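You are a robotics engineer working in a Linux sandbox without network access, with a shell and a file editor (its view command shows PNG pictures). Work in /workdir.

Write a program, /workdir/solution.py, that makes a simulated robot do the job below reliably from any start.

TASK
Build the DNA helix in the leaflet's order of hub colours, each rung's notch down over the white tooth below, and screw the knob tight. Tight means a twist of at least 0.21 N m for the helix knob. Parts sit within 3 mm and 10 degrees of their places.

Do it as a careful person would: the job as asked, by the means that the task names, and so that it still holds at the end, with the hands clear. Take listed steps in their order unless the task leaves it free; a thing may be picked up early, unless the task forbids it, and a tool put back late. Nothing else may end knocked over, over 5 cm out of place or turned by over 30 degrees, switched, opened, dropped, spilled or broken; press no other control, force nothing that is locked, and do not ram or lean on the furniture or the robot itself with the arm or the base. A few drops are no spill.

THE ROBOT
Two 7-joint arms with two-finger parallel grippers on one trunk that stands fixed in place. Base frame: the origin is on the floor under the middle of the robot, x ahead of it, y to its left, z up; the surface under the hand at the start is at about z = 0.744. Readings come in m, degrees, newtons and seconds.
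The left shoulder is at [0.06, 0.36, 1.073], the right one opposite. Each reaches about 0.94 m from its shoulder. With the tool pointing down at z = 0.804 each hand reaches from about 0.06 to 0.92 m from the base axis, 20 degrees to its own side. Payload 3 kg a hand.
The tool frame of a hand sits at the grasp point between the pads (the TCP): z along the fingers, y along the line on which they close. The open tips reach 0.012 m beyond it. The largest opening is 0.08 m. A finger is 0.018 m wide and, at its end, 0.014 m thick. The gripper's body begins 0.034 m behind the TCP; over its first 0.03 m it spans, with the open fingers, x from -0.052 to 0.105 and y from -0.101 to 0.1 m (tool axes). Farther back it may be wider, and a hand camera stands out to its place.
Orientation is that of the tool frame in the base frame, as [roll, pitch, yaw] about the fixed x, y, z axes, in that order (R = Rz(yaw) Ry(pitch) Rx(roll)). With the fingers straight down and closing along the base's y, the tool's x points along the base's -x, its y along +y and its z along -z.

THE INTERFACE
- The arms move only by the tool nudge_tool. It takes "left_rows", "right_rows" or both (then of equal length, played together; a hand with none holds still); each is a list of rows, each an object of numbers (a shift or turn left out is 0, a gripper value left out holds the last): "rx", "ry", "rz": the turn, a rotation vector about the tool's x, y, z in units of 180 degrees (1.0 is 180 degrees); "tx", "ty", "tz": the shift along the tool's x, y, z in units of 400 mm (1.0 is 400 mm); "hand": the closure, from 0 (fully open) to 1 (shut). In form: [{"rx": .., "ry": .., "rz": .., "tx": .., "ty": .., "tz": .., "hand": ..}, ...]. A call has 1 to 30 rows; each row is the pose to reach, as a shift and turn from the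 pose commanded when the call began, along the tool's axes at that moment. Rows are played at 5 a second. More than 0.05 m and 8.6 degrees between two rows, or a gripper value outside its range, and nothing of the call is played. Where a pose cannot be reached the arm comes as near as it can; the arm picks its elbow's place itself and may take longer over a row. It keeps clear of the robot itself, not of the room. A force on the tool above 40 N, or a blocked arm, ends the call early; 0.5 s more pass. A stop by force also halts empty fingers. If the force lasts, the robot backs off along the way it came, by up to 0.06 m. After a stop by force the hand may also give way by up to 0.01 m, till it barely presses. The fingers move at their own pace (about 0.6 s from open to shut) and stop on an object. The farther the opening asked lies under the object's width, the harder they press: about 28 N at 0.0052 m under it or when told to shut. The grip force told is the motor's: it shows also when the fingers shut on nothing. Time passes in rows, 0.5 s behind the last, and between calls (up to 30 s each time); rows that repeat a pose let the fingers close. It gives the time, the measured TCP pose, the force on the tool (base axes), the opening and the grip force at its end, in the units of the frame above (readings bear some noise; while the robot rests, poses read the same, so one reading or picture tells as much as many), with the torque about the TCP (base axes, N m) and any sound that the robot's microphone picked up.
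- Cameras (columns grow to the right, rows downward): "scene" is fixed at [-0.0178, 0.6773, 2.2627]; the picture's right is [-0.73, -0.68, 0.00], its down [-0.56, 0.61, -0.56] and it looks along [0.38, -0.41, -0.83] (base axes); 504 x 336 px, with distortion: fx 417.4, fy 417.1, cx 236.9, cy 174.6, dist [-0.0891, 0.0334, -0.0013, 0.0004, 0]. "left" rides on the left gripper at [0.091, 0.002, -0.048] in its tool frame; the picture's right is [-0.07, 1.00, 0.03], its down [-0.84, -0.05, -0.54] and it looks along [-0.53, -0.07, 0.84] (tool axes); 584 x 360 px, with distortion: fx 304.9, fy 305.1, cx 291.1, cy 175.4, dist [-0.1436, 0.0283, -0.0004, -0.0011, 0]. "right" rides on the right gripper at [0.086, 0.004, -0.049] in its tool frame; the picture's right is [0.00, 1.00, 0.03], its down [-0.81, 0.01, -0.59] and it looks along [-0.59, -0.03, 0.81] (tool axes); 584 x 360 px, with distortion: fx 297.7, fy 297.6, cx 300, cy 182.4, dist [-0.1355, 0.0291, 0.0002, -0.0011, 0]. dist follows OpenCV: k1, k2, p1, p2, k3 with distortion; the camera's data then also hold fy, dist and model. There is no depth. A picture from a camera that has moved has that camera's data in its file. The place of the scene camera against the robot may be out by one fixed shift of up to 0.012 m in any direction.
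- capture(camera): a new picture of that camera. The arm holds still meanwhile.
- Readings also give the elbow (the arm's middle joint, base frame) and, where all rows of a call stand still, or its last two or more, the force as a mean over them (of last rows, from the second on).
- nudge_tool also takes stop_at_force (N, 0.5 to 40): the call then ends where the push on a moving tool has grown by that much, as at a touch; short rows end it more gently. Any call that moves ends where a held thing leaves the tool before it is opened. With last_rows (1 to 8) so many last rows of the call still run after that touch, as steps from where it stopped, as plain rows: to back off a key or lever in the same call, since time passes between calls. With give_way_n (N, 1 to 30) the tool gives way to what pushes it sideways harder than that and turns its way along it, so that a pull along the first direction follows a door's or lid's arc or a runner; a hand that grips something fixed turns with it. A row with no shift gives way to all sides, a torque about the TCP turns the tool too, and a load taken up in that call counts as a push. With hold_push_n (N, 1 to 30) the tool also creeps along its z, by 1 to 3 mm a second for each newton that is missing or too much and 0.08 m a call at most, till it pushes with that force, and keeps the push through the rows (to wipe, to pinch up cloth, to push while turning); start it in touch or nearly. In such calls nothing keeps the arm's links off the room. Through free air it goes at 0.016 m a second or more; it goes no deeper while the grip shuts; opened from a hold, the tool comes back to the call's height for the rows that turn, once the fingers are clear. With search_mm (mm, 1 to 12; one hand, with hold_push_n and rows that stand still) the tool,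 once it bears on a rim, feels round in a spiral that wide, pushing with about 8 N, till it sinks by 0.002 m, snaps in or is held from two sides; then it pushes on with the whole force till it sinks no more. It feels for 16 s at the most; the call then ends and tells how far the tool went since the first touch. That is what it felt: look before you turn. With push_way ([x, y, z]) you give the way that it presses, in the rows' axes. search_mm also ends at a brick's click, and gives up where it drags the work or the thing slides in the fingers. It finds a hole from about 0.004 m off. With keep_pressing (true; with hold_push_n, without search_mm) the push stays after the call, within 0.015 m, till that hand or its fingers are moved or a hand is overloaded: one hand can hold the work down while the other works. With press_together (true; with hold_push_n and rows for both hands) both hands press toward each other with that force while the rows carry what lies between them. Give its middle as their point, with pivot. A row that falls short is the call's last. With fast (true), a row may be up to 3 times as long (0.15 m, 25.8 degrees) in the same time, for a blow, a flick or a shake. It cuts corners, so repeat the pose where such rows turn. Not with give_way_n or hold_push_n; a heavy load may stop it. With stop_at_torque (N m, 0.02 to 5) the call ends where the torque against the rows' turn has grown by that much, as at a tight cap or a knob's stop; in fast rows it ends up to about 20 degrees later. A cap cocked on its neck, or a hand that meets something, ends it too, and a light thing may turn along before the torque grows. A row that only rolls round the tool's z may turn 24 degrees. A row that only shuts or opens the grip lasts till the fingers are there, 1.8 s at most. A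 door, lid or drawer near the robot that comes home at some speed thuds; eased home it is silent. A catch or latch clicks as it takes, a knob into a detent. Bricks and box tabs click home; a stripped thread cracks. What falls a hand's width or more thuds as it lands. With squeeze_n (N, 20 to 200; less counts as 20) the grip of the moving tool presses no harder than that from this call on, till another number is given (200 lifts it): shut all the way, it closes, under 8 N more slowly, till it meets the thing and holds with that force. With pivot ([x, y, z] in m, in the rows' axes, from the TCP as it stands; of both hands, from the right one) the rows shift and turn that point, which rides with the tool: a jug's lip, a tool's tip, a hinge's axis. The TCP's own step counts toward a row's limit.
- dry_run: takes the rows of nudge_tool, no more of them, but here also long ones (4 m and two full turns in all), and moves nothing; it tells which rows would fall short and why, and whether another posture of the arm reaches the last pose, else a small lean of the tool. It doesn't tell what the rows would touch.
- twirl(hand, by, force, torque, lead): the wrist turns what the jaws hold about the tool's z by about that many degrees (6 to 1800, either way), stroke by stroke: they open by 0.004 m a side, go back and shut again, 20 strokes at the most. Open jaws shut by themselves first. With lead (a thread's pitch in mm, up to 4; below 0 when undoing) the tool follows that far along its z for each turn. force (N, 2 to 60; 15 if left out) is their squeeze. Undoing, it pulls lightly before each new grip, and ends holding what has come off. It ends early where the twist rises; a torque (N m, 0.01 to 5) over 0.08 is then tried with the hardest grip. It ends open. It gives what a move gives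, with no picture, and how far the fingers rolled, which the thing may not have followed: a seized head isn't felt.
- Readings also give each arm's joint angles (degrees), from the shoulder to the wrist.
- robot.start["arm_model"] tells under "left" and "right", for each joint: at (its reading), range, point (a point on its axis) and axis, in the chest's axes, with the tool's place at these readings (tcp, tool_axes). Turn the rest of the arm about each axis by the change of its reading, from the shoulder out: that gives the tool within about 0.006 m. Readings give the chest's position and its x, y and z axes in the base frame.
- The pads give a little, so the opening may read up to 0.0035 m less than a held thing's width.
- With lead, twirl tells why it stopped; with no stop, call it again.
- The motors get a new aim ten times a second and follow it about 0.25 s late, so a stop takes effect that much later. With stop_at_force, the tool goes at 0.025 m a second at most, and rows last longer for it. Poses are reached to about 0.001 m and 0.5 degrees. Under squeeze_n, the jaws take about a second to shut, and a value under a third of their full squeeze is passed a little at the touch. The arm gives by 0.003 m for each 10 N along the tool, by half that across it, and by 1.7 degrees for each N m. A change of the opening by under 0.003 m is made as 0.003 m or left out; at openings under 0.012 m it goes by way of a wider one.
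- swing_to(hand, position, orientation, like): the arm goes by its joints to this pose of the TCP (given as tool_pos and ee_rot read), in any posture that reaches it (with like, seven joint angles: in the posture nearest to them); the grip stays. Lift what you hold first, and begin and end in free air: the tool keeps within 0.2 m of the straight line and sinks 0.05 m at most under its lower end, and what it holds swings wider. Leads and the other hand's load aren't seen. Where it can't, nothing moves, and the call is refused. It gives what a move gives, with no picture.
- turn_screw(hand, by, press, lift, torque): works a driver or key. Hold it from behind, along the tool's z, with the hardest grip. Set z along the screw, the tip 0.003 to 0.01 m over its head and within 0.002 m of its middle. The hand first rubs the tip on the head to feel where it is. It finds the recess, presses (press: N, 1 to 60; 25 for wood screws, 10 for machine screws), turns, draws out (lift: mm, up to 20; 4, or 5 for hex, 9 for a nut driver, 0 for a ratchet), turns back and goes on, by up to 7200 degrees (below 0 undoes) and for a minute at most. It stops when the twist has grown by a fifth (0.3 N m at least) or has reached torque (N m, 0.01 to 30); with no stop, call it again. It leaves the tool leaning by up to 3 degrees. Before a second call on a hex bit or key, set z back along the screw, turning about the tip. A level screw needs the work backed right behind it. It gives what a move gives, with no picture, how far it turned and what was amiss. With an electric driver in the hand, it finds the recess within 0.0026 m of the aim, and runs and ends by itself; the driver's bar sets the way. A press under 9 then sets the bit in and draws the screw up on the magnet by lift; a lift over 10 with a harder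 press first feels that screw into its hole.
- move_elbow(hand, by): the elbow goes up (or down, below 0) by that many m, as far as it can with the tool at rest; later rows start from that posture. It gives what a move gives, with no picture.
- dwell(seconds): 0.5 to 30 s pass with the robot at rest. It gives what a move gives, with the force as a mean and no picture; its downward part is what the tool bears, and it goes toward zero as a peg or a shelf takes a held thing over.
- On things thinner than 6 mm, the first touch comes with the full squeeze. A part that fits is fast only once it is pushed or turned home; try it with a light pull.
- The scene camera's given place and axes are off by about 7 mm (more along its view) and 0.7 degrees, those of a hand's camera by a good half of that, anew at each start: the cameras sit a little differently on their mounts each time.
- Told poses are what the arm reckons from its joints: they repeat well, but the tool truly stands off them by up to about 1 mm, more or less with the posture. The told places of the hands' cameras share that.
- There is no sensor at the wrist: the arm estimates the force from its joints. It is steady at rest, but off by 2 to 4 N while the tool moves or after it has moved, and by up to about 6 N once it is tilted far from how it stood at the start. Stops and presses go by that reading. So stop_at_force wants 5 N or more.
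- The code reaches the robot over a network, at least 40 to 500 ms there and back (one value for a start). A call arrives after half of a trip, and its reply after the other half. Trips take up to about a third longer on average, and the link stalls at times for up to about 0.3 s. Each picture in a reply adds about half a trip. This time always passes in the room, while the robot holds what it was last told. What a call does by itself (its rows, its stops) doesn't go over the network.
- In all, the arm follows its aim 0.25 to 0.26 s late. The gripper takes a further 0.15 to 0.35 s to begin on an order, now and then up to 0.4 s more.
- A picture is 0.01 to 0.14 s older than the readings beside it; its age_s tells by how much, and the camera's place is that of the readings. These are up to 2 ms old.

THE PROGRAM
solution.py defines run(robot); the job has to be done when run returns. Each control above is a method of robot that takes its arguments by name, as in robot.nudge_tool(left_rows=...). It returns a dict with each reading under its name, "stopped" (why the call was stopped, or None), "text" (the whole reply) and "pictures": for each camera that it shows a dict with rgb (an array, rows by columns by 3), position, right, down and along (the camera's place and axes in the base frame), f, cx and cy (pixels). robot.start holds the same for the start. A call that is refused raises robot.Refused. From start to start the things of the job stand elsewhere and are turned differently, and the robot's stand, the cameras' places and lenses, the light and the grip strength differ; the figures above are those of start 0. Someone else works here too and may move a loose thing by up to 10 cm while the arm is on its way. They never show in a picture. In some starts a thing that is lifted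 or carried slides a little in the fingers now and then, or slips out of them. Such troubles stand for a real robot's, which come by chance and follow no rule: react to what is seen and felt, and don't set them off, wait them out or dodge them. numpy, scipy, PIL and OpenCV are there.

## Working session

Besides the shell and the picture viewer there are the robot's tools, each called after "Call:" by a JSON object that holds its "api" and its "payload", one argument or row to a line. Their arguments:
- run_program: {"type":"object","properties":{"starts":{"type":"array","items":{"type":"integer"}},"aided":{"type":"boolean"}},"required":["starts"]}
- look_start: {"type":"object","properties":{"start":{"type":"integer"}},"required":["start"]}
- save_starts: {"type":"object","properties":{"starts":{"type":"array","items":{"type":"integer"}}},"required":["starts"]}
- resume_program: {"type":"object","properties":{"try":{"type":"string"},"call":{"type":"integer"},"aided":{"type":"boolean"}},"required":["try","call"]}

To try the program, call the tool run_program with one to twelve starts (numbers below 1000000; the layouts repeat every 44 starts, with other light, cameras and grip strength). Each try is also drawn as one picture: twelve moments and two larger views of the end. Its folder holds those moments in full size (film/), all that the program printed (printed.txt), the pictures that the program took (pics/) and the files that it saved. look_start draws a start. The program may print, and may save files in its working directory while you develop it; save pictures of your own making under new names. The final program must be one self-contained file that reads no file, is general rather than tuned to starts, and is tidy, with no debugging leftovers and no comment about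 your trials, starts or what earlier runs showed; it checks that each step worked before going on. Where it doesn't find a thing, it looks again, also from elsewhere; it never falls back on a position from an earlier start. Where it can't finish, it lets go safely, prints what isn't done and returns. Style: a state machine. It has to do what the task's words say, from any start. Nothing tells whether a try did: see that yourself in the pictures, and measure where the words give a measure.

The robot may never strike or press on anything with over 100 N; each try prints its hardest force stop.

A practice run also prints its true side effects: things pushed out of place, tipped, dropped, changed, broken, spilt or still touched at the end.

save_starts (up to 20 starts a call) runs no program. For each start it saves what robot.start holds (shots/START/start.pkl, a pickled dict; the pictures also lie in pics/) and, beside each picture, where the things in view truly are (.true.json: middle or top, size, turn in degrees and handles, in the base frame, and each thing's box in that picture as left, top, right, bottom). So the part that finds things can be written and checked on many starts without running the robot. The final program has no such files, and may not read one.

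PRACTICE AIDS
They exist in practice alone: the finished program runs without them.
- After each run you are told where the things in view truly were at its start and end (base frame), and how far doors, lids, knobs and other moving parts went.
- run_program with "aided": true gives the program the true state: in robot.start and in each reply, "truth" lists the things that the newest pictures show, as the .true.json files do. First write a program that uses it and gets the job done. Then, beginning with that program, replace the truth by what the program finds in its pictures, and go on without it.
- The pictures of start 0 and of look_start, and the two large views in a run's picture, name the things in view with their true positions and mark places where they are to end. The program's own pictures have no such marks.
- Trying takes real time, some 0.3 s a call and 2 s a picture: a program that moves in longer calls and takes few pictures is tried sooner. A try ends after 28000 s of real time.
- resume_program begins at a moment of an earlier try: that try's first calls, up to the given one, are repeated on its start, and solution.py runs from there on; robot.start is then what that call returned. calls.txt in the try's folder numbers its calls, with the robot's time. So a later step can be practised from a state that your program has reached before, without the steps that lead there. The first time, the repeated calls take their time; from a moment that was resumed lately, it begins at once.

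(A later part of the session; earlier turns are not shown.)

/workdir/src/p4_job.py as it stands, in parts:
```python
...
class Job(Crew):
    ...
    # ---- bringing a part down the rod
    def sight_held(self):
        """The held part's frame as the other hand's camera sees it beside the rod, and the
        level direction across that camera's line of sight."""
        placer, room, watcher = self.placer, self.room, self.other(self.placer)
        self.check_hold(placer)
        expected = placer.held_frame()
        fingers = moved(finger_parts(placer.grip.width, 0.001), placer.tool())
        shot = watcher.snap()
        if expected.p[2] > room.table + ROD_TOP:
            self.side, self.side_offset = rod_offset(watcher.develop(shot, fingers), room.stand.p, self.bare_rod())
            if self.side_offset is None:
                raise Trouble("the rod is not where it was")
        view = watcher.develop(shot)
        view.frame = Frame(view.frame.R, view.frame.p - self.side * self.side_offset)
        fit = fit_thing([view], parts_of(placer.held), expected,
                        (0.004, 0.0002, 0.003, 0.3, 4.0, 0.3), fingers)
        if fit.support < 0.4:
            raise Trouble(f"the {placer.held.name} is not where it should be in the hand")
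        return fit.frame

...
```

Call:
{"api": "run_program", "payload": {
  "starts": [25,2,3,24],
  "aided": true
}}

```text
start 25: the program ran to its end; ended at 1855 s after 1111 calls; force stops 0; side effects: helix rung4 is still touched; picture: runs/018_start25/film.png
truly, at the start (base frame, m): helix stand middle [0.683, -0.043, 0.844], turned 119.0 degrees; helix rung middle [0.783, -0.184, 0.762], turned 102.0 degrees; helix rung middle [0.701, -0.193, 0.762], turned 111.0 degrees; helix rung middle [0.844, -0.33, 0.762], turned 122.0 degrees; helix rung middle [0.775, -0.331, 0.762], turned 134.0 degrees; helix rung middle [0.727, 0.317, 0.762], turned -132.0 degrees; helix rung middle [0.734, 0.169, 0.762], turned -67.0 degrees; helix rung middle [0.793, 0.182, 0.762], turned -75.0 degrees; helix rung middle [0.842, -0.128, 0.762], turned -67.0 degrees; helix rung middle [0.643, 0.147, 0.762], turned -78.0 degrees; helix rung middle [0.648, 0.319, 0.762], turned -125.0 degrees; helix knob middle [0.911, -0.275, 0.763], turned 30.0 degrees; right rung tray middle [0.808, -0.245, 0.757], turned -67.0 degrees; left rung tray middle [0.717, 0.24, 0.757], turned -85.0 degrees
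truly, at the end (base frame, m): helix stand middle [0.683, -0.043, 0.844], turned 119.0 degrees; helix rung middle [0.683, -0.043, 0.904], turned 54.0 degrees; helix rung middle [0.683, -0.042, 0.799], turned 161.0 degrees; helix rung middle [0.683, -0.043, 0.874], turned -18.0 degrees; helix rung middle [0.683, -0.043, 0.829], turned -127.0 degrees; helix rung middle [0.683, -0.042, 0.966], turned 89.0 degrees; helix rung middle [0.683, -0.043, 0.859], turned -54.0 degrees; helix rung middle [0.683, -0.043, 0.814], turned -163.0 degrees; helix rung middle [0.683, -0.043, 0.889], turned 17.0 degrees; helix rung middle [0.683, -0.043, 0.784], turned 125.0 degrees; helix rung middle [0.683, -0.043, 0.844], turned -90.0 degrees; helix knob middle [0.91, -0.274, 0.763], turned 30.0 degrees; left rung tray middle [0.717, 0.24, 0.757], turned -85.0 degrees; right rung tray middle [0.807, -0.244, 0.757], turned -66.0 degrees; helix leaflet middle [0.988, 0.144, 0.881], turned -74.0 degrees
[100] The leaflet's order: red, blue, green, yellow, yellow, red, green, blue, red, yellow
[165] FETCH: the red rung did not come into the hand
[307] CHECK_RUNG: a rung is neither on the table nor on the rod
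[790] ALIGN: the blue rung does not come over the rod
[864] ALIGN: the blue rung does not come over the rod
[987] ALIGN: the red rung does not come over the rod
[1109] ALIGN: the yellow rung does not come over the rod
[1111] RECOVER: there is no free place on the table
[1111] RECOVER: there is no free place on the table
[1111] RECOVER: there is no free place on the table
[1111] RECOVER: there is no free place on the table
[1111] RECOVER: there is no free place on the table
[1111] RECOVER: there is no free place on the table
[1111] RECOVER: there is no free place on the table
[1111] RECOVER: there is no free place on the table
[1111] RECOVER: there is no free place on the table
[1111] RECOVER: there is no free place on the table
[1111] RECOVER: there is no free place on the table
[1111] The hands are not clear: there is no free place on the table
[1111] Not done: 1 rungs are still to be set, and the knob is not tight.
calls 1111 clock 1855.1

start 2: the program ran to its end; ended at 798 s after 545 calls; force stops 0; side effects: helix rung7 is still touched; picture: runs/018_start2/film.png
truly, at the start (base frame, m): helix stand middle [0.649, -0.043, 0.835], turned 25.0 degrees; helix rung middle [0.711, -0.216, 0.753], turned 108.0 degrees; helix rung middle [0.789, -0.219, 0.753], turned 125.0 degrees; helix rung middle [0.741, -0.359, 0.753], turned 97.0 degrees; helix rung middle [0.858, -0.206, 0.753], turned -67.0 degrees; helix rung middle [0.776, 0.193, 0.753], turned 112.0 degrees; helix rung middle [0.8, -0.372, 0.753], turned 97.0 degrees; helix rung middle [0.63, 0.142, 0.753], turned -71.0 degrees; helix rung middle [0.663, 0.302, 0.753], turned -58.0 degrees; helix rung middle [0.591, 0.29, 0.753], turned -67.0 degrees; helix rung middle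 [0.695, 0.175, 0.753], turned -57.0 degrees; helix knob middle [0.866, -0.299, 0.754], turned 7.0 degrees; left rung tray middle [0.679, 0.221, 0.748], turned -71.0 degrees
truly, at the end (base frame, m): helix stand middle [0.649, -0.043, 0.835], turned 25.0 degrees; helix rung middle [0.711, -0.216, 0.753], turned 108.0 degrees; helix rung middle [0.789, -0.219, 0.753], turned 125.0 degrees; helix rung middle [0.741, -0.359, 0.753], turned 97.0 degrees; helix rung middle [0.858, -0.206, 0.753], turned -67.0 degrees; helix rung middle [0.776, 0.193, 0.753], turned 112.0 degrees; helix rung middle [0.47, -0.028, 0.749], turned 39.0 degrees; helix rung middle [0.63, 0.142, 0.753], turned -71.0 degrees; helix rung middle [0.472, -0.123, 0.813], turned -25.0 degrees; helix rung middle [0.648, -0.043, 0.775], turned 24.0 degrees; helix rung middle [0.695, 0.175, 0.753], turned -57.0 degrees; helix knob middle [0.866, -0.299, 0.754], turned 7.0 degrees; right rung tray middle [0.8, -0.281, 0.748], turned -80.0 degrees; left rung tray middle [0.679, 0.221, 0.748], turned -71.0 degrees
[97] The leaflet's order: red, blue, green, yellow, yellow, red, green, blue, red, yellow
[161] ALIGN: the red rung has slid too far in the fingers
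[222] THREAD: the red rung did not go on to the rod
[303] THREAD: the red rung did not go on to the rod
[389] THREAD: the red rung did not go on to the rod
[473] FETCH: the left arm does not get to [ 0.444 -0.193  0.803]
[479] RECOVER: the left arm does not get to [ 0.454 -0.156  0.803]
[485] RECOVER: the left arm does not get to [ 0.454 -0.156  0.803]
[491] RECOVER: the left arm does not get to [ 0.454 -0.156  0.803]
[497] RECOVER: the left arm does not get to [ 0.454 -0.156  0.803]
[503] RECOVER: the left arm does not get to [ 0.454 -0.156  0.803]
[509] RECOVER: the left arm does not get to [ 0.454 -0.156  0.803]
[515] RECOVER: the left arm does not get to [ 0.454 -0.156  0.803]
[521] RECOVER: the left arm does not get to [ 0.454 -0.156  0.803]
[527] RECOVER: the left arm does not get to [ 0.454 -0.156  0.803]
[533] RECOVER: the left arm does not get to [ 0.454 -0.156  0.803]
[539] RECOVER: the left arm does not get to [ 0.454 -0.156  0.803]
[545] The hands are not clear: the left arm does not get to [ 0.454 -0.156  0.803]
[545] Not done: 9 rungs are still to be set, and the knob is not tight.
calls 545 clock 798.2

start 3: the program ran to its end; ended at 1064 s after 698 calls; force stops 0; side effects: none; picture: runs/018_start3/film.png
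truly, at the start (base frame, m): helix stand middle [0.746, 0.053, 0.838], turned -11.0 degrees; helix rung middle [0.772, 0.43, 0.756], turned -120.0 degrees; helix rung middle [0.772, -0.268, 0.756], turned -63.0 degrees; helix rung middle [0.667, 0.402, 0.756], turned 98.0 degrees; helix rung middle [0.729, -0.121, 0.756], turned 129.0 degrees; helix rung middle [0.801, -0.114, 0.756], turned -76.0 degrees; helix rung middle [0.819, 0.309, 0.756], turned -82.0 degrees; helix rung middle [0.691, 0.263, 0.756], turned -100.0 degrees; helix rung middle [0.86, -0.072, 0.756], turned -84.0 degrees; helix rung middle [0.831, -0.245, 0.756], turned -68.0 degrees; helix rung middle [0.752, 0.285, 0.756], turned 92.0 degrees; helix knob middle [0.889, -0.2, 0.757], turned -85.0 degrees; left rung tray middle [0.733, 0.348, 0.75], turned -78.0 degrees; right rung tray middle [0.811, -0.174, 0.75], turned -78.0 degrees
truly, at the end (base frame, m): helix stand middle [0.746, 0.053, 0.838], turned -11.0 degrees; helix rung middle [0.772, 0.43, 0.756], turned -120.0 degrees; helix rung middle [0.746, 0.053, 0.793], turned 25.0 degrees; helix rung middle [0.667, 0.402, 0.756], turned 98.0 degrees; helix rung middle [0.576, 0.039, 0.752], turned 38.0 degrees; helix rung middle [0.801, -0.114, 0.756], turned -76.0 degrees; helix rung middle [0.819, 0.309, 0.756], turned -82.0 degrees; helix rung middle [0.747, 0.053, 0.808], turned 62.0 degrees; helix rung middle [0.86, -0.072, 0.756], turned -84.0 degrees; helix rung middle [0.747, 0.053, 0.778], turned -10.0 degrees; helix rung middle [0.752, 0.285, 0.756], turned 92.0 degrees; helix knob middle [0.889, -0.2, 0.757], turned -85.0 degrees
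[102] The leaflet's order: red, blue, green, yellow, yellow, red, green, blue, red, yellow
[268] THREAD: the blue rung did not go on to the rod
[415] ALIGN: the right arm does not get to [0.75  0.018 0.957]
[450] FETCH: the yellow rung did not come into the hand
[485] ALIGN: the right arm does not get to [0.751 0.018 0.978]
[525] ALIGN: the right arm does not get to [0.751 0.018 0.978]
[567] ALIGN: the right arm does not get to [0.751 0.018 0.978]
[609] ALIGN: the right arm does not get to [0.751 0.018 0.978]
[651] ALIGN: the right arm does not get to [0.751 0.018 0.978]
[691] ALIGN: the right arm does not get to [0.751 0.018 0.978]
[698] Not done: 7 rungs are still to be set, and the knob is not tight.
calls 698 clock 1064.3

start 24: the program ran to its end; ended at 1407 s after 536 calls; force stops 0; side effects: none; picture: runs/018_start24/film.png
truly, at the start (base frame, m): helix stand middle [0.689, -0.273, 0.835], turned -48.0 degrees; helix rung middle [0.786, -0.068, 0.753], turned -85.0 degrees; helix rung middle [0.599, -0.434, 0.753], turned -92.0 degrees; helix rung middle [0.677, -0.447, 0.753], turned -91.0 degrees; helix rung middle [0.642, -0.577, 0.753], turned -99.0 degrees; helix rung middle [0.72, -0.054, 0.753], turned -103.0 degrees; helix rung middle [0.849, -0.085, 0.753], turned -94.0 degrees; helix rung middle [0.57, -0.578, 0.753], turned 74.0 degrees; helix rung middle [0.897, 0.091, 0.753], turned 156.0 degrees; helix rung middle [0.772, 0.072, 0.753], turned 74.0 degrees; helix rung middle [0.745, -0.485, 0.753], turned -103.0 degrees; helix knob middle [0.796, -0.584, 0.75], turned 114.0 degrees; right rung tray middle [0.664, -0.521, 0.748], turned -100.0 degrees
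truly, at the end (base frame, m): helix stand middle [0.689, -0.273, 0.835], turned -48.0 degrees; helix rung middle [0.786, -0.068, 0.753], turned -85.0 degrees; helix rung middle [0.599, -0.434, 0.753], turned -92.0 degrees; helix rung middle [0.677, -0.447, 0.753], turned -91.0 degrees; helix rung middle [0.642, -0.577, 0.753], turned -99.0 degrees; helix rung middle [0.72, -0.054, 0.753], turned -103.0 degrees; helix rung middle [0.849, -0.085, 0.753], turned -94.0 degrees; helix rung middle [0.57, -0.578, 0.753], turned 74.0 degrees; helix rung middle [0.897, 0.091, 0.753], turned 156.0 degrees; helix rung middle [0.772, 0.072, 0.753], turned 74.0 degrees; helix rung middle [0.745, -0.485, 0.753], turned -103.0 degrees; helix knob middle [0.796, -0.584, 0.75], turned 114.0 degrees
[77] CALIBRATE: the left camera's views do not agree
[154] CALIBRATE: the left camera's views do not agree
[231] CALIBRATE: the left camera's views do not agree
[304] CALIBRATE: the left arm does not get to [0.722 0.005 0.901]
[350] CALIBRATE: the left arm does not get to [ 0.518 -0.126  0.792]
[396] CALIBRATE: the left arm does not get to [ 0.518 -0.126  0.792]
[442] CALIBRATE: the left arm does not get to [ 0.518 -0.126  0.792]
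[488] CALIBRATE: the left arm does not get to [ 0.518 -0.126  0.792]
[534] CALIBRATE: the left arm does not get to [ 0.518 -0.126  0.792]
[536] Not done: 10 rungs are still to be set, and the knob is not tight.
calls 536 clock 1407.1
```

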